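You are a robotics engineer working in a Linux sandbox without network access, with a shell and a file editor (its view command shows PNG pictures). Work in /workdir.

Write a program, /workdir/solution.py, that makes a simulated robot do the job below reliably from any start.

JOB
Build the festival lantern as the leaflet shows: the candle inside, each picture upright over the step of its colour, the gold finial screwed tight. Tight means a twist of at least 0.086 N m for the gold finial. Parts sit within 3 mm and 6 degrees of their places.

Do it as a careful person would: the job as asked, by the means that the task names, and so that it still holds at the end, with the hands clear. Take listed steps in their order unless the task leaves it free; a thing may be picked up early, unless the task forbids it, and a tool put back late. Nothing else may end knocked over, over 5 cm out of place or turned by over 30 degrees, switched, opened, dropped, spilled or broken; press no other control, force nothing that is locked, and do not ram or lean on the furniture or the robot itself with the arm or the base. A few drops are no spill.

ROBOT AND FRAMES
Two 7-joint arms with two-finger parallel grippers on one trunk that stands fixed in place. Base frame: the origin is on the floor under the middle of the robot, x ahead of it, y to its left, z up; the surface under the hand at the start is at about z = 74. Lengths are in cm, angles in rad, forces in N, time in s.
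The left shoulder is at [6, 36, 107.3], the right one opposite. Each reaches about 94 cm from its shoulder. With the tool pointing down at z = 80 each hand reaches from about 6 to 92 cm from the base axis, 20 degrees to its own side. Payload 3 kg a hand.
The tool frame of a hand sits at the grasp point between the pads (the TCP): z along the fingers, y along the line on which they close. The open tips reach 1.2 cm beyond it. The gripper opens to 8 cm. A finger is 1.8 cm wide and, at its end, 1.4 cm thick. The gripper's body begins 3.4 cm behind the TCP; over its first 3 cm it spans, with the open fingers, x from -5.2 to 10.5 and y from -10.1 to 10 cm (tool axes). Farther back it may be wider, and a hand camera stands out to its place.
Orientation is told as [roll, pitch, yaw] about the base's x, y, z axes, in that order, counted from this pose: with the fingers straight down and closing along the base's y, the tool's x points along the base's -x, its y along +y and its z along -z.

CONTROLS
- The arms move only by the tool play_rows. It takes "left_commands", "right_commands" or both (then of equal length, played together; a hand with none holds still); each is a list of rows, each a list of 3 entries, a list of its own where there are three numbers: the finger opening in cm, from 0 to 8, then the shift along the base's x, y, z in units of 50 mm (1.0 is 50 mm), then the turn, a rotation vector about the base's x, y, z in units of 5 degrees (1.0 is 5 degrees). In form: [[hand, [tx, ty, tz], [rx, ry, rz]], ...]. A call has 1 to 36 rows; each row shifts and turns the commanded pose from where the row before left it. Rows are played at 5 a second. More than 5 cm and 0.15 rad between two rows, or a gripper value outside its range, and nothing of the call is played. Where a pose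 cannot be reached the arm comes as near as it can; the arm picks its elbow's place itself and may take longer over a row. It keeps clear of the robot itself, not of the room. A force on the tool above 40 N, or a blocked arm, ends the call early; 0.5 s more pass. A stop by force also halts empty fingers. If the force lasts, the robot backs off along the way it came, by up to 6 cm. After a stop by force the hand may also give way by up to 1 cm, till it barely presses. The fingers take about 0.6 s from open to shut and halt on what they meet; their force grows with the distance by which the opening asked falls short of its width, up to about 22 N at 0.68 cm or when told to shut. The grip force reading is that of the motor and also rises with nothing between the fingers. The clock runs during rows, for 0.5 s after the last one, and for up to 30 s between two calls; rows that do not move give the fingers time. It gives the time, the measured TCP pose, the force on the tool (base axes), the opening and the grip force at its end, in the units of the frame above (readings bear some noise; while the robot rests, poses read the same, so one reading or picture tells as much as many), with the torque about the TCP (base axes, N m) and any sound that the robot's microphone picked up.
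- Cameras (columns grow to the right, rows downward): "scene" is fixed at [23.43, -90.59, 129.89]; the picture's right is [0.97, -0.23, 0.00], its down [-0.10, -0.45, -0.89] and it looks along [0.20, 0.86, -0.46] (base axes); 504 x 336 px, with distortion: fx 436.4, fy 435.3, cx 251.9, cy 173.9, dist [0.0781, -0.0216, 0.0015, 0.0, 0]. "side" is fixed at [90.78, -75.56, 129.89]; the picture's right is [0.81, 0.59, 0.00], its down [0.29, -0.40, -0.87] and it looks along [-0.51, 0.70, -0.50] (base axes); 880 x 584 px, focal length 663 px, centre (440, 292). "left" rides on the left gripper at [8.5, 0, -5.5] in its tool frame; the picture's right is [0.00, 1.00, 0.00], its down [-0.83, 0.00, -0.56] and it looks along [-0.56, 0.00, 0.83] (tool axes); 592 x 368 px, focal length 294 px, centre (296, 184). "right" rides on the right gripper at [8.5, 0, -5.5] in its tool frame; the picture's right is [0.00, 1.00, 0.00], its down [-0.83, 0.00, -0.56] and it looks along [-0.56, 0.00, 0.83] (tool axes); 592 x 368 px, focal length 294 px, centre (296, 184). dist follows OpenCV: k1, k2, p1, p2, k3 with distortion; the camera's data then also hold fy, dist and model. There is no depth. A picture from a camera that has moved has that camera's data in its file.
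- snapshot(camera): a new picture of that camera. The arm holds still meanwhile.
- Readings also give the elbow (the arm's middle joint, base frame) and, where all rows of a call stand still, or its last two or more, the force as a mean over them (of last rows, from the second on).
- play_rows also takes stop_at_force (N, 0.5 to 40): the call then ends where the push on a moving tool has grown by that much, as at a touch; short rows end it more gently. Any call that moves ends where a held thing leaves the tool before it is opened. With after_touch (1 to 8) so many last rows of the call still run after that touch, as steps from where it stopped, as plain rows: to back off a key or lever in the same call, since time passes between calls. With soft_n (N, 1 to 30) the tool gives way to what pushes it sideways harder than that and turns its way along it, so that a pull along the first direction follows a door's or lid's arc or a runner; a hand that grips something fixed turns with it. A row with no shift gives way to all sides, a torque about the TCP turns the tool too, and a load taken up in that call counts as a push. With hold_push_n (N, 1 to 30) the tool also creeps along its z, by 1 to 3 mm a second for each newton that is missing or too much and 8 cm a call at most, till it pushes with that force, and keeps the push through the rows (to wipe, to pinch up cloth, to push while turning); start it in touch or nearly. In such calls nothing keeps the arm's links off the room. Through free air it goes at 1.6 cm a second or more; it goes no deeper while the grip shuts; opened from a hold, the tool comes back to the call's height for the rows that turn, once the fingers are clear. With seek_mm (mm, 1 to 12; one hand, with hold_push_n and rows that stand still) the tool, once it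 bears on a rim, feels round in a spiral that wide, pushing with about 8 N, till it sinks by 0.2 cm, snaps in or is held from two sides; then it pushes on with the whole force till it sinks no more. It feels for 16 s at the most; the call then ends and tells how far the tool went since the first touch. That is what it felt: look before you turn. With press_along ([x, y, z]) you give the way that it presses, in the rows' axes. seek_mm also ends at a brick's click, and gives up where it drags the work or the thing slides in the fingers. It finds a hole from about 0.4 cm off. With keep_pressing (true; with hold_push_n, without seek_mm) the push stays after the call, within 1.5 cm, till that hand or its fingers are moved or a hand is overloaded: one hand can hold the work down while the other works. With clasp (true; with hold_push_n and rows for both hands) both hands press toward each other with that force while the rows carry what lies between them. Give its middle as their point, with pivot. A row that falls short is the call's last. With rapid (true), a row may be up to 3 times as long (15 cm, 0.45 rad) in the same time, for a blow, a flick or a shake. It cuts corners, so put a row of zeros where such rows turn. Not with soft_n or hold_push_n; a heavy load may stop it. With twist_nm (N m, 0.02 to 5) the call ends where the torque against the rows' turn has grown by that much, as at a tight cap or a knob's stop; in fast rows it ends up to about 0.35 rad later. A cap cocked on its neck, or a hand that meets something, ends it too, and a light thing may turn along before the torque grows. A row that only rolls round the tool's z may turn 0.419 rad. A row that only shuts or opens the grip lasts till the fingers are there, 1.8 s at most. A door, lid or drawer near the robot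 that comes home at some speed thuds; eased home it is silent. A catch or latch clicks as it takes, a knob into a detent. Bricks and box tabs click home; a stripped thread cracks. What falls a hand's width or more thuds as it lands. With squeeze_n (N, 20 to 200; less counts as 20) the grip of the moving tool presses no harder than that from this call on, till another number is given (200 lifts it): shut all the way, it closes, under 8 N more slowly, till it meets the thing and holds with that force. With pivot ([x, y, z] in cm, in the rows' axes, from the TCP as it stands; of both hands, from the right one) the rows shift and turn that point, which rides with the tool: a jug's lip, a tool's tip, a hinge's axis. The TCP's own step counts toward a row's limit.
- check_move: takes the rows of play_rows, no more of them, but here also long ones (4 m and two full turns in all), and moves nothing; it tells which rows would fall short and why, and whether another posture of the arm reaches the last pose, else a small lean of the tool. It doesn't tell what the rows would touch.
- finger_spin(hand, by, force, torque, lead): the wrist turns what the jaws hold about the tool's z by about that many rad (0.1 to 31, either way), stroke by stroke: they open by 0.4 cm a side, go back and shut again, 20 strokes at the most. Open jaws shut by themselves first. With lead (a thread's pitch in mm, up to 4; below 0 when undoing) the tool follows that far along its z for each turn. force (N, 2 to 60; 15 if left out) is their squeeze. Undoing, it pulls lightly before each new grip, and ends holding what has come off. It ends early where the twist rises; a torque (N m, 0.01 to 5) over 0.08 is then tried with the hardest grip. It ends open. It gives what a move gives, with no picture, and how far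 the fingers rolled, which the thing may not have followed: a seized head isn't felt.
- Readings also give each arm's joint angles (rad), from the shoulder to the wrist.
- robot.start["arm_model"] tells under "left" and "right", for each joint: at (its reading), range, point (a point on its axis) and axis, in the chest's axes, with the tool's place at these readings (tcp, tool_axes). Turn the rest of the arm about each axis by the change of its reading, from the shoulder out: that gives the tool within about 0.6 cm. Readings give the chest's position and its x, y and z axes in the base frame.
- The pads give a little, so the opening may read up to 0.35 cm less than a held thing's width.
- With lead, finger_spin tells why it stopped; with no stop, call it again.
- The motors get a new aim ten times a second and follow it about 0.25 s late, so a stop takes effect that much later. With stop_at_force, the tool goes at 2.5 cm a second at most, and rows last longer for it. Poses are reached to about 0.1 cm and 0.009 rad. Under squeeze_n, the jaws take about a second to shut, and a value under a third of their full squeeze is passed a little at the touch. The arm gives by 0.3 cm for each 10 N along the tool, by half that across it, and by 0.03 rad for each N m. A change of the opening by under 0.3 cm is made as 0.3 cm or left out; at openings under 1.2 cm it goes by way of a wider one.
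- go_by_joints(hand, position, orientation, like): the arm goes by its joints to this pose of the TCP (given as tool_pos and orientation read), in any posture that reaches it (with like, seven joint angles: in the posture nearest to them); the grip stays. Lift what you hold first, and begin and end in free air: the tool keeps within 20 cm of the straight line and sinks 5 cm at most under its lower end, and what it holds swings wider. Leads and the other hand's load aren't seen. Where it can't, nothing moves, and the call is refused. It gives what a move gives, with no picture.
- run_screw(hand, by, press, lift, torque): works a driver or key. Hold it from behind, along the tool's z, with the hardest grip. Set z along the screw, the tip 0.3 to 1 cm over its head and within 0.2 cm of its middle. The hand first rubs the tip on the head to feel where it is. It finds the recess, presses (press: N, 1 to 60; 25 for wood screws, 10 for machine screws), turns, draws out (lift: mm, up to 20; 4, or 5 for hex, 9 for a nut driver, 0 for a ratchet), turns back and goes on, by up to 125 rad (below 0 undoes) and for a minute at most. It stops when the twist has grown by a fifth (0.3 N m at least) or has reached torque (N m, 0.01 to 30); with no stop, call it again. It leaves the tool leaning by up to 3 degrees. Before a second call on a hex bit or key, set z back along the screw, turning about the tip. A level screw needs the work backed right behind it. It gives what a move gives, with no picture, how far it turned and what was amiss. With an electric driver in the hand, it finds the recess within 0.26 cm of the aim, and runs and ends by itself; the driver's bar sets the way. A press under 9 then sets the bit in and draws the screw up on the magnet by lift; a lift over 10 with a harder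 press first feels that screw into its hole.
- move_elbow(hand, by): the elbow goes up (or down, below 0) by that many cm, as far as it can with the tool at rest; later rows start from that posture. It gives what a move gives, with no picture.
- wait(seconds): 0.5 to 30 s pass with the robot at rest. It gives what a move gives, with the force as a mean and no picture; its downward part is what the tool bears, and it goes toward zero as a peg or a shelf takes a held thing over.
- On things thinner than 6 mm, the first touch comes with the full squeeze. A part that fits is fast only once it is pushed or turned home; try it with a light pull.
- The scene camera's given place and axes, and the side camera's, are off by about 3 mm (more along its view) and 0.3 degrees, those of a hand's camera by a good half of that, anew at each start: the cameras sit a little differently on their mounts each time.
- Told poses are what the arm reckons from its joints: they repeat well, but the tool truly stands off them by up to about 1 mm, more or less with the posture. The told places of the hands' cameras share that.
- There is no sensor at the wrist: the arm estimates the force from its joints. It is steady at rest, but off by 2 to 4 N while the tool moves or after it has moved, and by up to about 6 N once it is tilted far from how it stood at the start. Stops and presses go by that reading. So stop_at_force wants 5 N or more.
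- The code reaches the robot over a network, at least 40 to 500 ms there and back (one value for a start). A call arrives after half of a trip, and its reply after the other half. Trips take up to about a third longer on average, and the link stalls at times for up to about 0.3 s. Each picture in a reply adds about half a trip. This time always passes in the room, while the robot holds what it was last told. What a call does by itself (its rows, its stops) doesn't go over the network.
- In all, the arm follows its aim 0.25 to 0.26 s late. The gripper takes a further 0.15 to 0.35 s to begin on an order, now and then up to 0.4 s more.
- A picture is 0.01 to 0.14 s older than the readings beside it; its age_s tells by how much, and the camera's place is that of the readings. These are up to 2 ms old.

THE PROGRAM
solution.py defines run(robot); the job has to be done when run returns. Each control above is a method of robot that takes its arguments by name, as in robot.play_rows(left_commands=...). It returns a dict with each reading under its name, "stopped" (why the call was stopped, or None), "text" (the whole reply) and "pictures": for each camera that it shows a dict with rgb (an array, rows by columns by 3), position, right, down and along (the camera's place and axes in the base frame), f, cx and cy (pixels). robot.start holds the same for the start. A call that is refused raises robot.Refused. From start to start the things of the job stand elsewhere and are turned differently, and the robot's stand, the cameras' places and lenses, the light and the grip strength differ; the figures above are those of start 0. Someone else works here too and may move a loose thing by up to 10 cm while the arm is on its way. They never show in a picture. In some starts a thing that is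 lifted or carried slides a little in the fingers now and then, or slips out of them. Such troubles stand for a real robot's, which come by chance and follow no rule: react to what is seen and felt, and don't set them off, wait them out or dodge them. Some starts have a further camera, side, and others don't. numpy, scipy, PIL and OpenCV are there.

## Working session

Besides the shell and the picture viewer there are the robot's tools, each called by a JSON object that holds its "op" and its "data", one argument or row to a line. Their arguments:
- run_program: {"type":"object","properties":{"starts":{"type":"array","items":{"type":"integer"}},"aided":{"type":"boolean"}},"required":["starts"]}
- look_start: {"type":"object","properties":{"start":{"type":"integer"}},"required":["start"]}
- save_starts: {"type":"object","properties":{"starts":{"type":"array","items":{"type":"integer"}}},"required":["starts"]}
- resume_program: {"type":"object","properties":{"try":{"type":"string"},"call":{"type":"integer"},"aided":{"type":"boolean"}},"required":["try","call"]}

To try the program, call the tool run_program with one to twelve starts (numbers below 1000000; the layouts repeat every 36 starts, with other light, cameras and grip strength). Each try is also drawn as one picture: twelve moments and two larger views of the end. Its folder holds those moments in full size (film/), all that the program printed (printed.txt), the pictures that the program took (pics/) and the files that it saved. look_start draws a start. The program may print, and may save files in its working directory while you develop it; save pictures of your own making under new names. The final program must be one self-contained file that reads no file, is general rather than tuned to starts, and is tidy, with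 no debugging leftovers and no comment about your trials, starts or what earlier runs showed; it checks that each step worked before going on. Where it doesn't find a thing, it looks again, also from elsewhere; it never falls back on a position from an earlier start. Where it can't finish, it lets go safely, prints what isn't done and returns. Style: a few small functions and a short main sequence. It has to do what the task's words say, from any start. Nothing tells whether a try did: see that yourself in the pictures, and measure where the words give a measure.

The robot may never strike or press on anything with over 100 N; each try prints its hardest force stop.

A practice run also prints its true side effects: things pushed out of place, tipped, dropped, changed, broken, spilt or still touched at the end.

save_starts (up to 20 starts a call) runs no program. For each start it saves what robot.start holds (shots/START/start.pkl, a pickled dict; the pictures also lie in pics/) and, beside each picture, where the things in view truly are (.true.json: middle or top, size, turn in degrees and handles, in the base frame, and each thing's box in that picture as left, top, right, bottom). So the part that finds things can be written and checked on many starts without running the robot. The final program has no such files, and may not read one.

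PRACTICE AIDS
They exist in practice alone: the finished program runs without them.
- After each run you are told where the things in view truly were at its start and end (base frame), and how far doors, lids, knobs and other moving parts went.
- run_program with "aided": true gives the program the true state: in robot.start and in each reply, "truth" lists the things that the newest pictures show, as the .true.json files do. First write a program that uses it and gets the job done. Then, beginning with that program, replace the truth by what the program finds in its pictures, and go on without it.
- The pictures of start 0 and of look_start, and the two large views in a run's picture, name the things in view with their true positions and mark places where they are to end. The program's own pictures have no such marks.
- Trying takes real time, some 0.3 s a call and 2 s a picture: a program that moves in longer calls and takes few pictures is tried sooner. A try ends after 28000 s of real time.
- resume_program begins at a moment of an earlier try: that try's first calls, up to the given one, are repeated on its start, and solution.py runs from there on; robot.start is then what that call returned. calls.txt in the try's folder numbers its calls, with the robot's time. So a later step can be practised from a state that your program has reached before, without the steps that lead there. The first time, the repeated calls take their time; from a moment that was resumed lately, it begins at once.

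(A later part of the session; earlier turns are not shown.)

```bash
cd /workdir && ls && ls src dev && wc -l src/* && cat src/1_geometry.py
```

```text
dev
pics
runs
shots
solution.py
src
start0
dev:
a.png
b.png
base.py
c.png
cams.py
dbg.py
dims.py
dims2.py
dims3.py
fixL0.pkl
fixR0.pkl
m.py
m_scene0.png
m_scene1.png
m_scene2.png
m_side0.png
m_side1.png
m_side2.png
mont.py
off.py
pancrop.py
summ.py
t1.py
t2.py
t3.py
t_run.py
t_survey.py
vis.py
z.py

src:
1_geometry.py
2_vision.py
3_arm.py
4_job.py
  252 src/1_geometry.py
  272 src/2_vision.py
  108 src/3_arm.py
  268 src/4_job.py
  900 total
"""Builds the festival lantern with two arms, guided by the cameras on the hands.

Lengths are in cm and angles in rad. A pose is a 4 x 4 matrix; a part's own
frame has its origin under its middle and z up.
"""
from copy import copy
from itertools import product

import cv2
import numpy as np
from numpy.linalg import inv, norm
from scipy.optimize import least_squares
from scipy.spatial import ConvexHull
from scipy.spatial.transform import Rotation

TABLE, BOARD = 74.0, 75.2
QUARTER = np.pi / 2


class Setback(Exception):
    """A step did not work out; the job may look again and retry."""


# ---------------------------------------------------------------- geometry

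def pose(shift=(0, 0, 0), turn=(0, 0, 0)):
    result = np.eye(4)
    result[:3, :3] = Rotation.from_rotvec(np.array(turn, float)).as_matrix()
    result[:3, 3] = shift
    return result


def spin(angle):
    return pose(turn=(0, 0, angle))


def pitch(angle):
    return pose(turn=(0, angle, 0))


def up(height):
    return pose((0, 0, height))


def put(frame, points):
    return np.asarray(points) @ frame[:3, :3].T + frame[:3, 3]


def turn_of(frame):
    return Rotation.from_matrix(frame[:3, :3]).as_rotvec()


def tilt_of(frame):
    return np.arccos(np.clip(frame[2, 2], -1, 1))


def lean_and_yaw(frame):
    """Splits a rotation into a turn about the vertical and a lean after it."""
    hinge = np.cross((0, 0, 1), frame[:3, 2])
    lean = hinge / (norm(hinge) + 1e-12) * tilt_of(frame)
    level = pose(turn=-lean) @ frame
    return lean, np.arctan2(level[1, 0], level[0, 0])


def wrap(angle, period=2 * np.pi):
    return (angle + period / 2) % period - period / 2


def box(colour, xs, ys, zs):
    return [(colour, np.array(list(product(xs, ys, zs)), float))]


def lathe(colour, *profile, sides=24):
    angles = (np.arange(sides) + 0.5) * 2 * np.pi / sides
    return [(colour, np.array([(r * np.cos(a), r * np.sin(a), z)
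                               for r, z in profile for a in angles]))]


def pyramid(colour, *profile):
    return lathe(colour, *[(half * np.sqrt(2), z) for half, z in profile], sides=4)


def moved(frame, solids):
    return [(colour, put(frame, corners)) for colour, corners in solids]


def around(solids, count=4):
    return sum((moved(spin(k * 2 * np.pi / count), solids) for k in range(count)), [])


def tube(colour, inner, outer, zs):
    return around(box(colour, (inner, outer), (-outer, outer), zs))


class Shape:
    """Coloured convex solids with points along the edges of the sharp ones."""

    def __init__(self, sharp, rounded=()):
        self.solids = solids = [*sharp, *rounded]
        hulls = [ConvexHull(corners) for _, corners in solids]
        self.colours = np.array([colour for colour, _ in solids])
        self.planes = [np.unique(hull.equations.round(6), axis=0) for hull in hulls]
        self.corners = np.vstack([corners for _, corners in solids])
        self.low, self.high = self.corners.min(0), self.corners.max(0)
        self.middle = (self.low + self.high) / 2
        samples = [(*sample, hull.points.mean(0), [k] * 3)
                   for k, hull in enumerate(hulls[:len(sharp)]) for sample in self.along_edges(hull)]
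        samples = np.array(samples)
        samples = samples[self.on_surface(samples)].transpose(1, 0, 2)
        self.points, self.tangents, self.face_a, self.face_b, self.centres, owners = samples
        self.hues = self.colours[owners[:, 0].astype(int)]

    @staticmethod
    def along_edges(hull, step=0.3):
        for i, neighbours in enumerate(hull.neighbors):
            for j in neighbours[neighbours > i]:
                a, b = hull.equations[[i, j], :3]
                if a @ b < 0.9999:
                    p, q = hull.points[np.intersect1d(hull.simplices[i], hull.simplices[j])]
                    count = max(1, round(norm(q - p) / step))
                    for k in range(count):
                        yield p + (q - p) * (k + 0.5) / count, (q - p) / norm(q - p), a, b

    def on_surface(self, samples):
        """Tells which edge points are not on a seam between solids of one colour."""
        points, _, a, b, _, owners = samples.transpose(1, 0, 2)
        owners = owners[:, 0].astype(int)
        free = np.ones(len(points), bool)
        for k, planes in enumerate(self.planes):
            kin = (self.colours[owners] == self.colours[k]) & (owners != k)
            for way in (a + b, a - b, b - a):
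                free &= ~kin | (((points + 0.01 * way) @ planes[:, :3].T + planes[:, 3]).max(1) > 0)
        return free

    def hides(self, eye, points, hues=None):
        """Tells which points lie behind the shape, or behind solids of their own hue."""
        rays = eye - points
        lengths = norm(rays, axis=1)
        off_line = norm(np.cross(rays, eye - self.middle), axis=1) / lengths
        near = off_line < norm(self.high - self.middle)
        hidden = np.zeros(len(points), bool)
        for colour, planes in zip(self.colours, self.planes):
            k = np.flatnonzero(near if hues is None else near & (hues == colour))
            if len(k):
                rate = rays[k] @ planes[:, :3].T + 1e-12
                crossing = -(points[k] @ planes[:, :3].T + planes[:, 3] + 0.005) / rate
                enter = np.where(rate < 0, crossing, 0).max(1).clip(0)
                leave = np.where(rate > 0, crossing, 1).min(1).clip(None, 1)
                hidden[k] |= (leave - enter) * lengths[k] > 0.01
        return hidden

    def edges_facing(self, eye, creases):
        """Gives the points on the solids' outlines, and on their creases if asked."""
        rays = eye - self.points
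        a, b = (rays * self.face_a).sum(1) > 0, (rays * self.face_b).sum(1) > 0
        sharp = (self.face_a * self.face_b).sum(1) < 0.85
        return np.flatnonzero((a != b) | (a & sharp & creases))


# ---------------------------------------------------------------- the kit

SIDES = ('yellow', 'blue', 'orange', 'purple')  # the steps, anticlockwise from the plinth's -y
FLOOR, SILL, POST_LENGTH, EAVES = 1.4, 2.4, 12.4, 14.3


def plinth_shape():
    sockets = around(moved(pose((5, 5, 0)), tube('brown', 1.065, 1.4, (FLOOR, SILL))))
    ring = around(box('gold', (2.055, 2.3), (-0.3, 0.3), (FLOOR, 1.9)), 24)
    steps = [moved(spin(k * QUARTER), box(colour, (-3.6, 3.6), (-5.6, -4.4), (FLOOR, SILL))
                   + box(colour, (-3, 3), (-7.1, -5.6), (FLOOR, 1.9)))
             for k, colour in enumerate(SIDES)]
    return Shape(sum(steps, sockets + ring), pyramid('brown', (7.5, 0), (7.5, FLOOR)))


def post_shape():
    return Shape(pyramid('red', (0.5, 0), (0.5, POST_LENGTH))
                 + around(box('red', (0.225, 0.89), (0.225, 0.89), (0, POST_LENGTH))))


def panel_shape(colour):
    return Shape(box(colour, (-4.4, 4.4), (-0.15, 0.15), (0, 10.5)))


def frame_shape():
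    return Shape(around(box('red', (3.5, 6.5), (3.5, 6.5), (0, 0.75)))
                 + pyramid('red', (6.48, 0.8), (6.48, 1.28)) + pyramid('red', (1.08, 1.28), (1.08, 6.98))
                 + lathe('gold', (0.3, 6.98), (0.3, 8.1), sides=12),
                 around(box('gold', (6, 6.45), (-3.5, 3.5), (0, 0.75))))


def roof_shape(half, height):
    slopes = around([('blue', np.array([(x, side * x, z) for side in (-1, 1) for x, z in
                                        ((half - 0.6, 0.1), (1.75, 0.1), (1.75, height - 1.1))]))])
    return Shape(tube('blue', 1.15, half, (0, 0.35)) + tube('blue', 1.15, 1.8, (0.35, height)), slopes)


def candle_shape():
    return Shape(lathe('cream', (1.9, 0), (1.9, 3.4))
                 + lathe('gold', (0.25, 3.6), (0.42, 4.1), (0.36, 4.7), (0.1, 5.25), sides=12))


def finial_shape():
    return Shape(lathe('gold', (1.65, 0), (1.65, 0.3)) + lathe('gold', (1.2, 0.3), (1.2, 1.3), (0.65, 1.75))
                 + lathe('gold', (0.62, 1.75), (0.83, 2.25), (0.7, 2.65), (0.05, 3.2)))


class Part:
    """A piece of the kit.

    turns: in how many turns about its axis it looks the same (ROUND: in all).
    width, grip: how wide it is where it is held, and how high the TCP stands then.
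    depth: how far it slides down from the first contact to its seat.
    seat: its pose in the finished lantern, in the plinth's frame.
    """
    ROUND = 12

    def __init__(self, name, shape, turns, width=0.0, grip=0.0, depth=0.0, seat=np.eye(4)):
        self.name, self.shape, self.turns = name, shape, turns
        self.width, self.grip, self.depth, self.seat = width, grip, depth, seat
        self.pose = None
        self.rests_on = []
        self.seated = False

    def hides(self, eye, points, hues=None):
        back = inv(self.pose)
        return self.shape.hides(put(back, eye), put(back, points), hues)

    def corners(self):
        return put(self.pose, self.shape.corners)

    def middle(self):
        return put(self.pose, self.shape.middle)


def make_kit():
    """Gives the plinth and the other parts in the leaflet's order."""
    plinth = Part('plinth', plinth_shape(), 1)
    candle = Part('candle', candle_shape(), Part.ROUND, 3.8, 2.8, 0.5, up(FLOOR))
    posts = [Part('post', post_shape(), 4, 1.8, POST_LENGTH - 0.7, 1.0, spin(k * QUARTER) @ pose((5, -5, FLOOR)))
             for k in range(4)]
    panels = [Part(f'{colour} panel', panel_shape(colour), 2, 0.3, 9.8, 11.4, spin(k * QUARTER) @ pose((0, -5, SILL)))
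              for k, colour in enumerate(SIDES)]
    frame = Part('top frame', frame_shape(), 4, 2.2, 6.2, 0.8, up(FLOOR + POST_LENGTH - 0.8))
    large = Part('large roof', roof_shape(7.8, 3.0), 4, 3.6, 3.4, 6.9, up(EAVES))
    small = Part('small roof', roof_shape(4.6, 2.8), 4, 3.6, 3.1, 3.9, up(EAVES + 3.0))
    finial = Part('finial', finial_shape(), Part.ROUND, 2.4, 1.75, 1.1, up(EAVES + 5.8))
    for k, panel in enumerate(panels):
        panel.rests_on = [posts[k - 1], posts[k]]
    frame.rests_on = posts
    large.rests_on = small.rests_on = finial.rests_on = [frame]
    yellow, blue, orange, purple = panels
    return plinth, [candle, *posts, purple, orange, blue, yellow, frame, large, small, finial]
```

```bash
cd /workdir && cat src/2_vision.py
```

```text
# ---------------------------------------------------------------- seeing

DOWN = np.diag([-1.0, 1.0, -1.0, 1.0])  # the tool with its fingers straight down
MOUNT = np.array([[0, -0.8271, -0.5621, 8.5], [1, 0, 0, 0], [0, -0.5621, 0.8271, -5.5], [0, 0, 0, 1]])
COLOURS = {  # hue and its spread in degrees, range of saturation, least brightness
    'red': (3, 17, 0.37, 1, 0.08), 'orange': (28, 10, 0.45, 1, 0.2), 'gold': (45, 15, 0.42, 1, 0.12),
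    'yellow': (56, 12, 0.4, 1, 0.2), 'blue': (217, 20, 0.3, 1, 0.1), 'purple': (272, 24, 0.25, 1, 0.12),
    'cream': (65, 42, 0.085, 0.4, 0.3), 'green': (152, 22, 0.25, 1, 0.1)}
BOARD_TINT = np.array([0.62, 1, 0.82])


def colour_masks(image):
    hue, saturation, value = cv2.split(cv2.cvtColor(cv2.GaussianBlur(image, (0, 0), 0.7) / 255, cv2.COLOR_RGB2HSV))
    return {name: np.float32((abs(wrap(hue - mean, 360)) < spread) & (saturation > pale)
                             & (saturation <= rich) & (value > dark))
            for name, (mean, spread, pale, rich, dark) in COLOURS.items()}


def without_cast(image):
    """Balances the colours on the green board, where enough of it shows."""
    board = image[colour_masks(image)['green'] > 0]
    if len(board) < 3000:
        return image
    return image * np.float32(np.clip(BOARD_TINT / np.median(board / board[:, 1:2], axis=0), 0.88, 1.12))


def finger_solids(gap):
    tip = box('finger', (-1.05, 1.05), (gap / 2 - 0.05, gap / 2 + 1.55), (-1.0, 1.3))[0][1]
    root = box('finger', (-1.25, 1.25), (gap / 2 + 0.6, gap / 2 + 2.9), (-3.4, -2.2))[0][1]
    return around([('finger', tip), ('finger', np.vstack([tip[tip[:, 2] < 0], root]))], 2)


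class View:
    """A picture from a hand, with the camera's pose and a mask for each colour."""

    def __init__(self, picture, gap, correction):
        axes = np.column_stack([picture[key] for key in ('right', 'down', 'along')])
        self.told = pose(picture['position'], Rotation.from_matrix(axes).as_rotvec())
        self.camera = self.told @ correction
        self.tool = self.told @ inv(MOUNT)
        self.focal = picture['f']
        self.centre = np.array([picture['cx'], picture['cy']]) - 0.5
        self.image = np.asarray(picture['rgb'], np.float32)
        self.masks = colour_masks(without_cast(self.image))
        self.clear = np.zeros(self.image.shape[:2], np.float32)
        self.clear[3:-3, 3:-3] = 1
        self.blank(self.clear, [put(self.tool, corners) for _, corners in finger_solids(gap)])

    def blank(self, mask, solids, margin=1):
        for corners in solids:
            outline = cv2.convexHull(np.int32(self.project(corners).round()))
            cv2.fillConvexPoly(mask, outline, 0)
            cv2.polylines(mask, [outline], True, 0, margin)

    def without(self, parts):
        """Gives the view with the colours of these parts rubbed out."""
        view = copy(self)
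        view.masks = {hue: mask.copy() for hue, mask in self.masks.items()}
        for part in parts:
            for hue in set(part.shape.colours) & set(COLOURS):
                solids = [put(part.pose, corners) for colour, corners in part.shape.solids if colour == hue]
                for mask in {'gold': ('gold', 'yellow'), 'yellow': ('gold', 'yellow')}.get(hue, [hue]):
                    view.blank(view.masks[mask], solids, 5)
        return view

    def project(self, points):
        local = put(inv(self.camera), points)
        return local[..., :2] / np.maximum(local[..., 2:], 0.5) * self.focal + self.centre

    def far_points(self, pixels):
        return put(self.camera, np.insert((pixels - self.centre) / self.focal, 2, 1, axis=-1) * 100)


def sample(image, pixels):
    return cv2.remap(image, np.float32(pixels), None, cv2.INTER_LINEAR, borderMode=cv2.BORDER_REPLICATE)


def visible_edges(view, part, scene, creases):
    """Gives a part's edge points that show in a view, their pixels and their outward normals."""
    shape, eye = part.shape, view.camera[:3, 3]
    index = shape.edges_facing(put(inv(part.pose), eye), creases)
    points = put(part.pose, shape.points[index])
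    pixels = view.project(points)
    along = view.project(points + 0.01 * shape.tangents[index] @ part.pose[:3, :3].T) - pixels
    normals = along[:, ::-1] * (1, -1) / (norm(along, axis=1, keepdims=True) + 1e-12)
    outward = pixels - view.project(put(part.pose, shape.centres[index]))
    normals *= np.sign((normals * outward).sum(1, keepdims=True))
    shows = sample(view.clear, pixels[None])[0] > 0.99
    for thing in {part, *scene}:
        shows[shows] = ~thing.hides(eye, points[shows])
        if not creases:
            beside = view.far_points(pixels[shows] + 2.5 * normals[shows])
            shows[shows] = ~thing.hides(eye, beside, shape.hues[index[shows]])
    if not creases:
        shows &= np.isin(shape.hues[index], list(COLOURS))
    return index[shows], pixels[shows], normals[shows]


def nearest_edges(view, part, scene, stage):
    """Looks across each edge for where the part's colour ends, or else for a step in the picture.

    Gives the edge points, their normals, and the places found along these (NaN for none),
    both scaled so that a miss of 1 is the stage's whole reach.
    """
    width, reach = stage
    by_colour = width > 0
    reach = max(reach, min(30, width * view.focal / norm(part.middle() - view.camera[:3, 3])))
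    index, pixels, normals = visible_edges(view, part, scene, not by_colour)
    if not len(index):
        return np.zeros((0, 3)), normals, np.zeros(0)
    steps = np.arange(-reach - 1.5, reach + 1.6, 0.5)
    lines = pixels[:, None] + steps[:, None] * normals[:, None]
    if by_colour:
        hues = part.shape.hues[index]
        profile = sum(sample(view.masks[hue], lines) * (hues == hue)[:, None] for hue in set(hues))
        slope, least = profile[:, :-3] - profile[:, 3:], 0.5
    else:
        along = normals[:, None, ::-1] * (1, -1)
        profile = sum(sample(view.image, lines + k * along) for k in (-1.2, 0, 1.2)) / 3
        slope, least = norm(profile[:, 3:] - profile[:, :-3], axis=2), 8
    before, at, after = slope[:, :-2], slope[:, 1:-1], slope[:, 2:]
    peaks = (at >= before) & (at > after) & (at > least) & (at > 0.25 * at.max(1, keepdims=True))
    peaks &= sample(view.clear, lines)[:, 2:-3] > 0.99
    offsets = steps[1:-4] + 0.75 + 0.25 * (before - after) / np.minimum(before - 2 * at + after, -1e-6)
    offsets = np.where(peaks, offsets, np.inf)
    best = offsets[np.arange(len(index)), abs(offsets).argmin(1)]
    places = np.where(np.isfinite(best), best + (pixels * normals).sum(1), np.nan)
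    return part.shape.points[index], normals / reach, places / reach


def misses(views, edges, frame):
    """Gives how far each edge point is off if its part stands at frame."""
    return np.concatenate([(view.project(put(frame, points)) * normals).sum(1) - places
                           for view, (points, normals, places) in zip(views, edges)])


def settle(errors_of, change):
    """Finds the change, in units of its spread, that best removes the errors, outliers aside."""
    def residuals(change):
        errors = 4 * errors_of(change)
        errors = errors[np.isfinite(errors)]
        return np.r_[np.sign(errors) * np.sqrt(np.log1p(errors ** 2) * min(1, 100 / (len(errors) + 1))), change]

    return least_squares(residuals, change, method='lm', ftol=1e-4).x


OUTLINE = ((0.9, 8), (0.5, 5), (0.25, 3.5))  # reach in cm, and at least in pixels
DETAIL = ((0, 4), (0, 2.5), (0, 1.5))


def fit(part, views, scene, spread, stages=OUTLINE + DETAIL, about=None):
    """Moves a part onto its edges in the views.

    spread tells how far it may be off along and round the axes of the frame about.
    """
    about = part.pose @ pose(part.shape.middle) if about is None else about
    local, change = inv(about) @ part.pose, np.zeros(6)

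    def placed(change):
        return about @ pose(*(change * spread).reshape(2, 3)) @ local

    for stage in stages:
        edges = [nearest_edges(view, part, scene, stage) for view in views]
        change = settle(lambda change: misses(views, edges, placed(change)), change)
        part.pose = placed(change)


def outline_match(part, views, scene):
    """Gives the share of the part's outline that shows where it should, and how long that outline is."""
    edges = [nearest_edges(view, part, scene, (0.16, 3)) for view in views]
    errors = misses(views, edges, part.pose)
    return (abs(errors) < 0.75).sum() / (len(errors) + 5), len(errors)


def find_correction(plinth, views, scene):
    """Works out from several views of the plinth how the camera truly sits on its hand."""
    spread = np.array([1, 1, 0.2, 0.002, 0.002, 0.1, 0.25, 0.25, 0.3, 0.004, 0.004, 0.004])
    guess, change = plinth.pose, np.zeros(12)

    def placed(change):
        shift, turn, camera_shift, camera_turn = (change * spread).reshape(4, 3)
        for view in views:
            view.camera = view.told @ pose(camera_shift, camera_turn)
        return guess @ pose(shift, turn)

    for stage in OUTLINE + DETAIL + DETAIL[-1:]:
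        edges = [nearest_edges(view, plinth, scene, stage) for view in views]
        change = settle(lambda change: misses(views, edges, placed(change)), change)
        plinth.pose = placed(change)
    return inv(views[0].told) @ views[0].camera


def probes(shape, count=40):
    """Gives points just inside a shape and points beside it, their hues, and +1 or -1 for which."""
    random = np.random.default_rng(0)
    index = random.choice(np.flatnonzero(np.isin(shape.hues, list(COLOURS))), count)
    inside = shape.points[index] + np.clip(0.5 * (shape.centres - shape.points)[index], -0.4, 0.4)
    ways = random.normal(size=(count, 2))
    beside = np.c_[ways / abs(ways / (shape.high[:2] + 0.9)).max(1, keepdims=True), inside[:, 2]]
    return np.stack([inside, beside], 1).reshape(-1, 3), shape.hues[index].repeat(2), np.tile([1, -1], count)


def colour_match(views, places, points, hues, signs):
    """Tells for each place how well the probes' colours show if the probes are shifted there."""
    total, seen = 0, 1 + len(points) / 4
    for view in views:
        pixels = view.project(places[:, None] + points)
        clear = sample(view.clear, pixels)
        seen = seen + clear.sum(1) / 2
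        for hue in set(hues):
            k = hues == hue
            total = total + (sample(view.masks[hue], pixels[:, k]) * clear[:, k]) @ signs[k]
    return total / seen


def likely_poses(part, views, stances, places, count):
    """Gives the few distinct poses at which the part's colours show best."""
    points, hues, signs = probes(part.shape)
    ranked = []
    for stance in stances:
        turned = put(stance, points)
        rough = colour_match(views, places, turned[:12], hues[:12], signs[:12])
        short_list = places[np.argsort(-rough)[:400]]
        scores = colour_match(views, short_list, turned, hues, signs)
        ranked += [(scores[k], pose(short_list[k]) @ stance) for k in np.argsort(-scores)[:30]]
    poses = []
    for _, frame in sorted(ranked, key=lambda entry: -entry[0]):
        if len(poses) < count and all(norm((frame - other)[:3]) > 1.2 for other in poses):
            poses.append(frame)
    return poses


def stances_of(part):
    """Gives the ways in which a loose part may stand, lean on the board's edge or lie."""
    def turned(stance, count, whole=2 * np.pi):
        return [spin(k * whole / count) @ stance for k in range(count)]

    def resting(angle, floor):
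        stance = pitch(angle) @ pose(-part.shape.middle)
        return up(floor - put(stance, part.shape.corners)[:, 2].min()) @ stance

    if part.turns == Part.ROUND:
        lying = 1.94 if part.name == 'finial' else QUARTER
        return [up(BOARD), up(TABLE), *turned(resting(0.45, TABLE), 8),
                *turned(resting(lying, BOARD), 12), *turned(resting(lying, TABLE), 12)]
    return turned(up(BOARD), 24 // part.turns, 2 * np.pi / part.turns)


def spread_of(part, slack):
    """Gives how far a loose part may be off a guess that is good to about slack."""
    wobble = {'candle': 0.2, 'finial': 0.2, 'small roof': 0.1}.get(part.name, 0.004)
    return np.array([slack, slack, 0.06 + 3 * wobble, wobble, wobble, 0.2])


def search(part, views, scene, near=None):
    """Finds a part near a point, or anywhere on the table, and gives how well it matches (0 to 2)."""
    step = 1.0 if part.shape.high[:2].min() > 2 else 0.5
    places = np.mgrid[16:88:step, -52:54:step, :1].reshape(3, -1).T
    if near is not None:
        places = places[norm((places - near)[:, :2], axis=1) < 12]
    rest = [view.without(other for other in scene if other is not part) for view in views]
    points, hues, signs = probes(part.shape)
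    results = []
    for part.pose in likely_poses(part, rest, stances_of(part), places, 6):
        fit(part, rest, scene, spread_of(part, 1), OUTLINE + OUTLINE[-1:])
        colours = colour_match(rest, np.zeros((1, 3)), put(part.pose, points), hues, signs)[0]
        results.append((outline_match(part, rest, scene)[0] + colours, part.pose))
    score, part.pose = max(results, key=lambda result: result[0])
    fit(part, views, scene, spread_of(part, 0.2), DETAIL)
    return score
```

```bash
cd /workdir && cat src/3_arm.py src/4_job.py
```

```text
# ---------------------------------------------------------------- moving

class Arm:
    """One arm with its gripper and camera."""

    def __init__(self, robot, side):
        self.robot, self.side, self.readings = robot, side, robot.start
        self.sign = 1 if side == 'left' else -1
        self.shoulder = np.add(robot.start['chest position'], robot.start['arm_model'][side]['point'][1])
        self.opening = 8.0
        self.correction = np.eye(4)  # from the camera's told pose to its true one
        self.load = self.hold = None  # the part in the fingers, and its pose in the tool's frame

    def read(self, name):
        return np.array(self.readings[f'{self.side}_{name}'])

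    def tool(self):
        turn = Rotation.from_euler('xyz', self.read('orientation')).as_rotvec()
        return pose(self.read('tool_pos'), turn) @ DOWN

    def coordinates(self, tool):
        """Gives position, lean and yaw, the yaw unwound as the wrist can take it."""
        lean, yaw = lean_and_yaw(tool @ DOWN)
        easy = self.easy_yaw(tool[:3, 3])
        return np.r_[tool[:3, 3], lean, easy + wrap(yaw - easy)]

    def easy_yaw(self, point):
        x, y, _ = point - self.shoulder
        return np.arctan2(y, x) - self.sign * np.pi / 4

    def waypoints(self, path, step, turn_step=0.12):
        frames = [path[0]]
        for a, b in zip(map(self.coordinates, path), map(self.coordinates, path[1:])):
            turn = norm(b[3:6] - a[3:6]) + abs(b[6] - a[6])
            count = int(np.ceil(max(norm(b[:3] - a[:3]) / step, turn / turn_step, 1e-6)))
            frames += [pose(c[:3], c[3:6]) @ spin(c[6]) @ DOWN for c in np.linspace(a, b, count + 1)[1:]]
        return frames

    def rows(self, path, *steps):
        frames = self.waypoints(path, *steps)
        return [[self.opening, list((b - a)[:3, 3] / 5), list(np.degrees(turn_of(b @ inv(a))) / 5)]
                for a, b in zip(frames, frames[1:])]

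    def strain(self, tool):
        """Rates how awkward a pose is for the arm; above about 15 it is hardly in reach."""
        reach = tool[:3, 3] - 20.7 * tool[:3, 2] - self.shoulder
        along = reach @ tool[:3, 2]
        stretch = np.hypot(norm(reach - along * tool[:3, 2]) - 8.8, along)
        twist = self.coordinates(tool)[6] - self.easy_yaw(tool[:3, 3])
        return ((max(stretch - 62, 0) / 2.2) ** 2 + (max(28 - stretch, 0) / 3) ** 2 + (twist / 1.5) ** 4
                + (tilt_of(tool @ DOWN) / 0.4) ** 2 + (max(-self.sign * tool[1, 3] - 8, 0) / 8) ** 2)

    def outline(self):
        """Gives balls (x, y, z, radius) that fill the arm, from its foot to its hand."""
        tool = self.tool()
        joints = [self.shoulder * (1, 1, 0) + (0, 0, TABLE), self.shoulder, self.read('elbow'),
                  put(tool, (0, 0, -24)), put(tool, (0, 0, -7))]
        return np.insert(np.vstack([np.linspace(a, b, 9) for a, b in zip(joints, joints[1:])]), 3, 9, axis=1)

    def play(self, rows, **options):
        """Plays the rows and tells whether they ran to their end."""
        for k in range(0, len(rows), 36):
            self.readings = self.robot.play_rows(**{f'{self.side}_commands': rows[k:k + 36]}, **options)
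            if self.load and self.read('finger_gap') < max(self.load.width - 0.6, 0.1):
                part, self.load = self.load, None
                raise Setback(f'the {part.name} left the fingers')
            if self.readings['stopped']:
                return False
        return True

    def move(self, *path, step=4.0, start=None, **options):
        return self.play(self.rows([self.tool() if start is None else start, *path], step), **options)

    def can_follow(self, *path):
        rows = self.rows([self.tool(), *path], 30, 0.7)
        return 'short' not in self.robot.check_move(**{f'{self.side}_commands': rows})['text']

    def grip(self, opening):
        self.opening = opening
        self.play([[opening, [0, 0, 0], [0, 0, 0]]] * 2)

    def look(self):
        picture = self.robot.snapshot(camera=self.side)['pictures'][self.side]
        return View(picture, float(self.read('finger_gap')), self.correction)


def camera_at(point, yaw, slant):
    """Gives the tool pose that puts the camera at point, its view slant off the vertical."""
    tool = spin(yaw) @ pitch(np.arcsin(-MOUNT[0, 2]) - slant) @ DOWN
    return pose(point - tool[:3, :3] @ MOUNT[:3, 3]) @ tool


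def hand_boxes(opening):
    """Gives boxes (lowest and highest corner) that hold the hand, in the tool's frame."""
    half = opening / 2
    return np.array([[(-1, half, -1), (1, half + 1.45, 1.2)], [(-1, -half - 1.45, -1), (1, -half, 1.2)],
                     [(-1.2, -half - 2.7, -3.4), (1.2, half + 2.7, -1)], [(-3.1, -10.2, -12), (3.1, 10.2, -3.4)],
                     [(-5.2, -1.8, -12), (10.5, 1.8, -3.5)], [(-7, -7, -32), (7, 7, -12)]])


def clearance(tool, boxes, balls):
    """Gives the least distance from boxes that ride on the tool to the balls and the board."""
    local = put(inv(tool), balls[:, :3])[:, None]
    gaps = norm(np.maximum(np.maximum(boxes[:, 0] - local, local - boxes[:, 1]), 0), axis=2) - balls[:, 3:]
    floors = tool[2, 3] + (boxes * tool[2, :3]).min(1).sum(1) - BOARD
    return min(gaps.min(), floors[2:].min(), floors[:2].min() + BOARD - TABLE + 0.3)


# ---------------------------------------------------------------- the job

HOVER = 0.6  # how far above its first contact a part is lined up
FIRM = np.array([0.2, 0.2, 0.08, 0.003, 0.003, 0.03])  # spread of a part that stands in the lantern
GRIPPED = np.array([0.1, 0.06, 0.3, 0.008, 0.03, 0.008])  # spread of a part in the fingers


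def backed(tool, distance):
    return tool @ up(-distance)


def at_height(tool, height):
    return up(max(height - tool[2, 3], 0)) @ tool


def apart(a, b):
    """Gives the distance and the angle between two poses."""
    return norm((a - b)[:3, 3]), norm(turn_of(inv(a) @ b))


def variants(part):
    return [spin(2 * np.pi * k / part.turns) for k in range(part.turns)]


def tidy_pose(part):
    """Stands a part that is nearly upright straight, and turns a round one so that its y is level."""
    lean, yaw = lean_and_yaw(part.pose)
    if norm(lean) < 0.08:
        lean = np.zeros(3)
    if part.turns == Part.ROUND:
        yaw = np.arctan2(-lean[0], lean[1])
    part.pose = pose(part.middle(), lean) @ spin(yaw) @ pose(-part.shape.middle)


class Job:
    def __init__(self, robot):
        self.robot = robot
        self.arms = [Arm(robot, 'left'), Arm(robot, 'right')]
        self.plinth, self.parts = make_kit()

    def scene(self):
        return [part for part in (self.plinth, *self.parts) if part.pose is not None]

    # ------------------------------------------------------------ getting about

    def obstacles(self, arm, skip=None):
        points = [put(part.pose, np.vstack([part.shape.corners, part.shape.points[::3]]))
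                  for part in self.scene() if part not in (skip, arm.load)]
        feet = [other.outline()[:9] for other in self.arms]
        return np.vstack([np.insert(cloud, 3, 0, axis=1) for cloud in points] + feet)

    def travel(self, arm, goal):
        """Goes up, across as low as is safe, and down to the goal."""
        for other in self.arms:
            if other is not arm and apart(other.tool(), self.parking(other))[0] > 2:
                self.cross(other, self.parking(other))
        self.cross(arm, goal)

    def parking(self, arm):
        return pose((48, 42 * arm.sign - 4, 117)) @ DOWN

    def cross(self, arm, goal):
        start, boxes, balls = arm.tool(), hand_boxes(8), self.obstacles(arm)
        if arm.load:
            held = put(arm.hold, arm.load.shape.corners)
            boxes = np.vstack([boxes, [[held.min(0), held.max(0)]]])
        for height in np.arange(max(start[2, 3], goal[2, 3]), 118, 1.5).tolist() + [118]:
            leg = [at_height(start, height), at_height(goal, height)]
            if all(clearance(tool, boxes, balls) > 1.8 for tool in arm.waypoints(leg, 2, 0.2)):
                break
        if not arm.move(*leg, goal, step=3 if arm.load else 4):
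            raise Setback(f'the {arm.side} arm was stopped on its way')

    def look_at(self, arm, point, turn, slant, distance):
        """Takes a picture of a point, from the arm's side of it turned by turn."""
        x, y, _ = point - arm.shoulder
        yaw = np.arctan2(y, x) + turn
        eye = point + put(spin(yaw) @ pitch(-slant), (0, 0, distance))
        self.travel(arm, camera_at(eye, yaw, slant))
        return arm.look()

    # ------------------------------------------------------------ finding things

    def survey(self, wanted):
        """Looks over the table, from elsewhere too if need be, till the wanted parts are found."""
        wanted = sorted(wanted, key=lambda part: -part.shape.high[:2].min())
        for part in wanted:
            part.pose = None
        views = []
        for spots, least in ((((38, 19, 0.1), (46, 19, 0.5)), 1.0), (((30, 8, 0.15), (48, 28, 0.1)), 0.8)):
            for arm, (x, y, slant) in product(self.arms, spots):
                self.travel(arm, camera_at(np.array([x, y * arm.sign, 118]), 0, slant))
                views.append(arm.look())
            for part in wanted:
                if part.pose is None and search(part, views, self.scene()) < least:
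                    part.pose = None
            if all(part.pose is not None for part in wanted):
                return

    def calibrate(self, arm):
        """Finds how the arm's camera sits on its hand, from four views of the plinth."""
        middle = self.plinth.middle()
        views = [self.look_at(arm, middle, *spot)
                 for spot in ((0, 0.45, 32), (-0.9, 0.6, 24), (0, 0.85, 27), (0.9, 0.6, 24))]
        correction = find_correction(self.plinth, views, self.scene())
        if min(outline_match(self.plinth, [view], self.scene())[0] for view in views) < 0.7:
            raise Setback('the plinth did not stay where it was')
        arm.correction = correction

    def locate(self, arm, part):
        """Measures a loose part that the hand hovers over."""
        views = [arm.look()]
        if part.turns == Part.ROUND or part.name == 'small roof':
            self.travel(arm, up(2) @ arm.tool() @ pose((0, -7 * arm.sign, 0)))
            views.append(arm.look())
        if search(part, views, self.scene(), part.middle()) < 0.9:
            raise Setback(f'the {part.name} is not where it was')
        tidy_pose(part)

    def measure_lantern(self, view, part):
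        """Updates the lantern's pose and that of what the part will rest on."""
        base = self.parts[-4] if self.parts[-4].seated else self.plinth
        before = base.pose
        if outline_match(base, [view], self.scene())[1] > 60:
            fit(base, [view], self.scene(), FIRM)
            if outline_match(base, [view], self.scene())[0] < 0.55:
                raise Setback('the lantern is not where it was')
        for other in self.scene():
            if other is not base and (other.seated or other is self.plinth):
                other.pose = base.pose @ inv(before) @ other.pose
        for post in part.rests_on:
            if post is not base and outline_match(post, [view], self.scene())[1] > 15:
                fit(post, [view], self.scene(), (0.08, 0.08, 0.03, 0.01, 0.01, 0.04), OUTLINE[-1:] + DETAIL, post.pose)

    def seat_of(self, part):
        """Gives where the part belongs, going by the tops of what it rests on."""
        seat = self.plinth.pose @ part.seat
        if not part.rests_on:
            return seat
        tops = [pyramid('', (1, other.shape.high[2]))[0][1] for other in part.rests_on]
        meant = np.vstack([put(self.plinth.pose @ other.seat, top) for other, top in zip(part.rests_on, tops)])
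        found = np.vstack([put(other.pose, top) for other, top in zip(part.rests_on, tops)])
        a, b = meant - meant.mean(0), found - found.mean(0)
        angle = np.arctan2(np.cross(a, b)[:, 2].sum(), (a * b)[:, :2].sum())
        return pose(found.mean(0)) @ spin(angle) @ pose(-meant.mean(0)) @ seat

    # ------------------------------------------------------------ handling

    def plan(self, part, goal, pitches):
        """Chooses the arm, its grasp in the part's frame, and the part's turn at the goal."""
        options = []
        boxes = hand_boxes(part.width + 2)
        for arm in self.arms:
            balls = self.obstacles(arm, part)

            def cost(tool, rise):
                strain = max(arm.strain(tool), arm.strain(up(rise) @ tool))
                if strain > 25:
                    return np.inf
                room = min(clearance(frame, boxes, balls) for frame in (tool, backed(tool, 4), backed(tool, 8), up(5) @ tool))
                return strain + (4 * max(1.2 - room, 0) if room > 0.25 else np.inf)

            for angle in pitches:
                grasp = up(part.grip + 0.9 * abs(np.sin(angle))) @ pitch(angle) @ DOWN
                takes = [cost(part.pose @ turn @ grasp, 12) for turn in variants(part)]
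                gives = [cost(goal @ turn @ grasp, part.depth + 3) for turn in variants(part)]
                options += [(take + give + (angle / 0.12) ** 2, arm, first @ grasp, last @ inv(first))
                            for (take, first), (give, last)
                            in product(zip(takes, variants(part)), zip(gives, variants(part)))]
        for total, arm, grasp, turn in sorted(options, key=lambda option: option[0])[:12]:
            take, give = part.pose @ grasp, goal @ turn @ grasp
            if np.isfinite(total) and arm.can_follow(backed(take, 7), take, up(12) @ take, up(part.depth + 3) @ give, give):
                return arm, grasp, turn
        raise Setback(f'no hand can bring the {part.name} to its place')

    def pick(self, arm, part, grasp):
        """Goes down round the part, makes sure that it is still there, grips and lifts it."""
        self.travel(arm, backed(part.pose @ grasp, 6))
        arm.grip(part.width + 2)
        for _ in range(3):
            arrived = arm.move(part.pose @ grasp, step=0.4, stop_at_force=10)
            view = arm.look()
            fit(part, [view], self.scene(), FIRM)
            if outline_match(part, [view], self.scene())[0] < 0.5:
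                break
            if apart(view.tool, part.pose @ grasp)[0] < 0.15:
                arm.grip(0)
                if abs(arm.read('finger_gap') - part.width) > min(0.4, 0.7 * part.width):
                    break
                arm.load, arm.hold, part.seated = part, inv(grasp), False
                arm.move(up(2) @ arm.tool(), step=0.7)
                return
        self.let_go(arm, part)
        raise Setback(f'could not get hold of the {part.name}')

    def let_go(self, arm, part):
        arm.load = None
        arm.grip(part.width + 2)
        arm.move(backed(arm.tool(), 6), step=1.5)

    def measure_hold(self, arm):
        """Takes a picture and finds in it how the part sits in the fingers."""
        view, part = arm.look(), arm.load
        part.pose = view.tool @ arm.hold
        fit(part, [view], self.scene(), GRIPPED, about=view.tool)
        arm.hold = inv(view.tool) @ part.pose
        return view

    def line_up(self, arm, turn):
        """Brings the held part right over its seat, and gives how far it has to go down."""
        part = arm.load
        for attempt in range(6):
            view = self.measure_hold(arm)
            self.measure_lantern(view, part)
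            goal = up(part.depth + HOVER) @ self.seat_of(part) @ turn
            if part.turns == Part.ROUND:
                goal = goal @ spin(lean_and_yaw(inv(goal) @ part.pose)[1])
            shift, angle = (goal - part.pose)[:3, 3], apart(goal, part.pose)[1]
            if norm(shift[:2]) < 0.025 + 0.005 * attempt and angle < 0.012 and abs(shift[2]) < 0.3:
                break
            arm.move((goal @ inv(part.pose) if angle > 0.007 else pose(shift)) @ view.tool, start=view.tool, step=0.5)
        return part.depth + HOVER - shift[2]

    def lower(self, arm, distance):
        """Goes straight down till something bears, and gives how much of the way is left."""
        end = up(-distance) @ arm.tool()
        arm.move(up(-0.1) @ end, step=0.25, stop_at_force=8)
        return (arm.tool() - end)[2, 3]

    def insert(self, arm, turn):
        part = arm.load
        self.travel(arm, up(part.depth + HOVER + 0.5) @ self.seat_of(part) @ turn @ inv(arm.hold))
        for _ in range(4):
            distance = self.line_up(arm, turn)
            left = self.lower(arm, distance)
            if left < 0.3:
                return
            arm.move(up(distance - left) @ arm.tool(), step=0.5)
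        raise Setback(f'the {part.name} does not go in')

    def check_seated(self, arm, part):
        view = arm.look()
        part.pose = seat = self.seat_of(part)
        self.measure_lantern(view, part)
        part.pose = seat = self.seat_of(part)
        fit(part, [view], self.scene(), (0.15, 0.15, 0.15, 0.02, 0.02, 0.05))
        distance, angle = apart(seat @ pose(part.shape.middle), part.pose @ pose(part.shape.middle))
        if distance > 0.3 or angle > 0.09 or outline_match(part, [view], self.scene())[0] < 0.5:
            raise Setback(f'the {part.name} does not sit in its place')
        part.seated = True

    def install(self, part):
        pitches = (0, -0.13, 0.13, -0.26, 0.26, -0.42, 0.42)
        arm, grasp, turn = self.plan(part, self.seat_of(part), pitches)
        if part.name in ('top frame', 'large roof', 'small roof'):
            self.travel(arm, up(part.depth + 3) @ self.seat_of(part) @ turn @ grasp)
            self.measure_lantern(arm.look(), part)
        self.travel(arm, backed(part.pose @ grasp, 7))
        arm.grip(part.width + 2)
        self.locate(arm, part)
        arm, grasp, turn = self.plan(part, self.seat_of(part), pitches)
        self.pick(arm, part, grasp)
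        self.measure_hold(arm)
        self.insert(arm, turn)
        self.let_go(arm, part)
        self.check_seated(arm, part)
```

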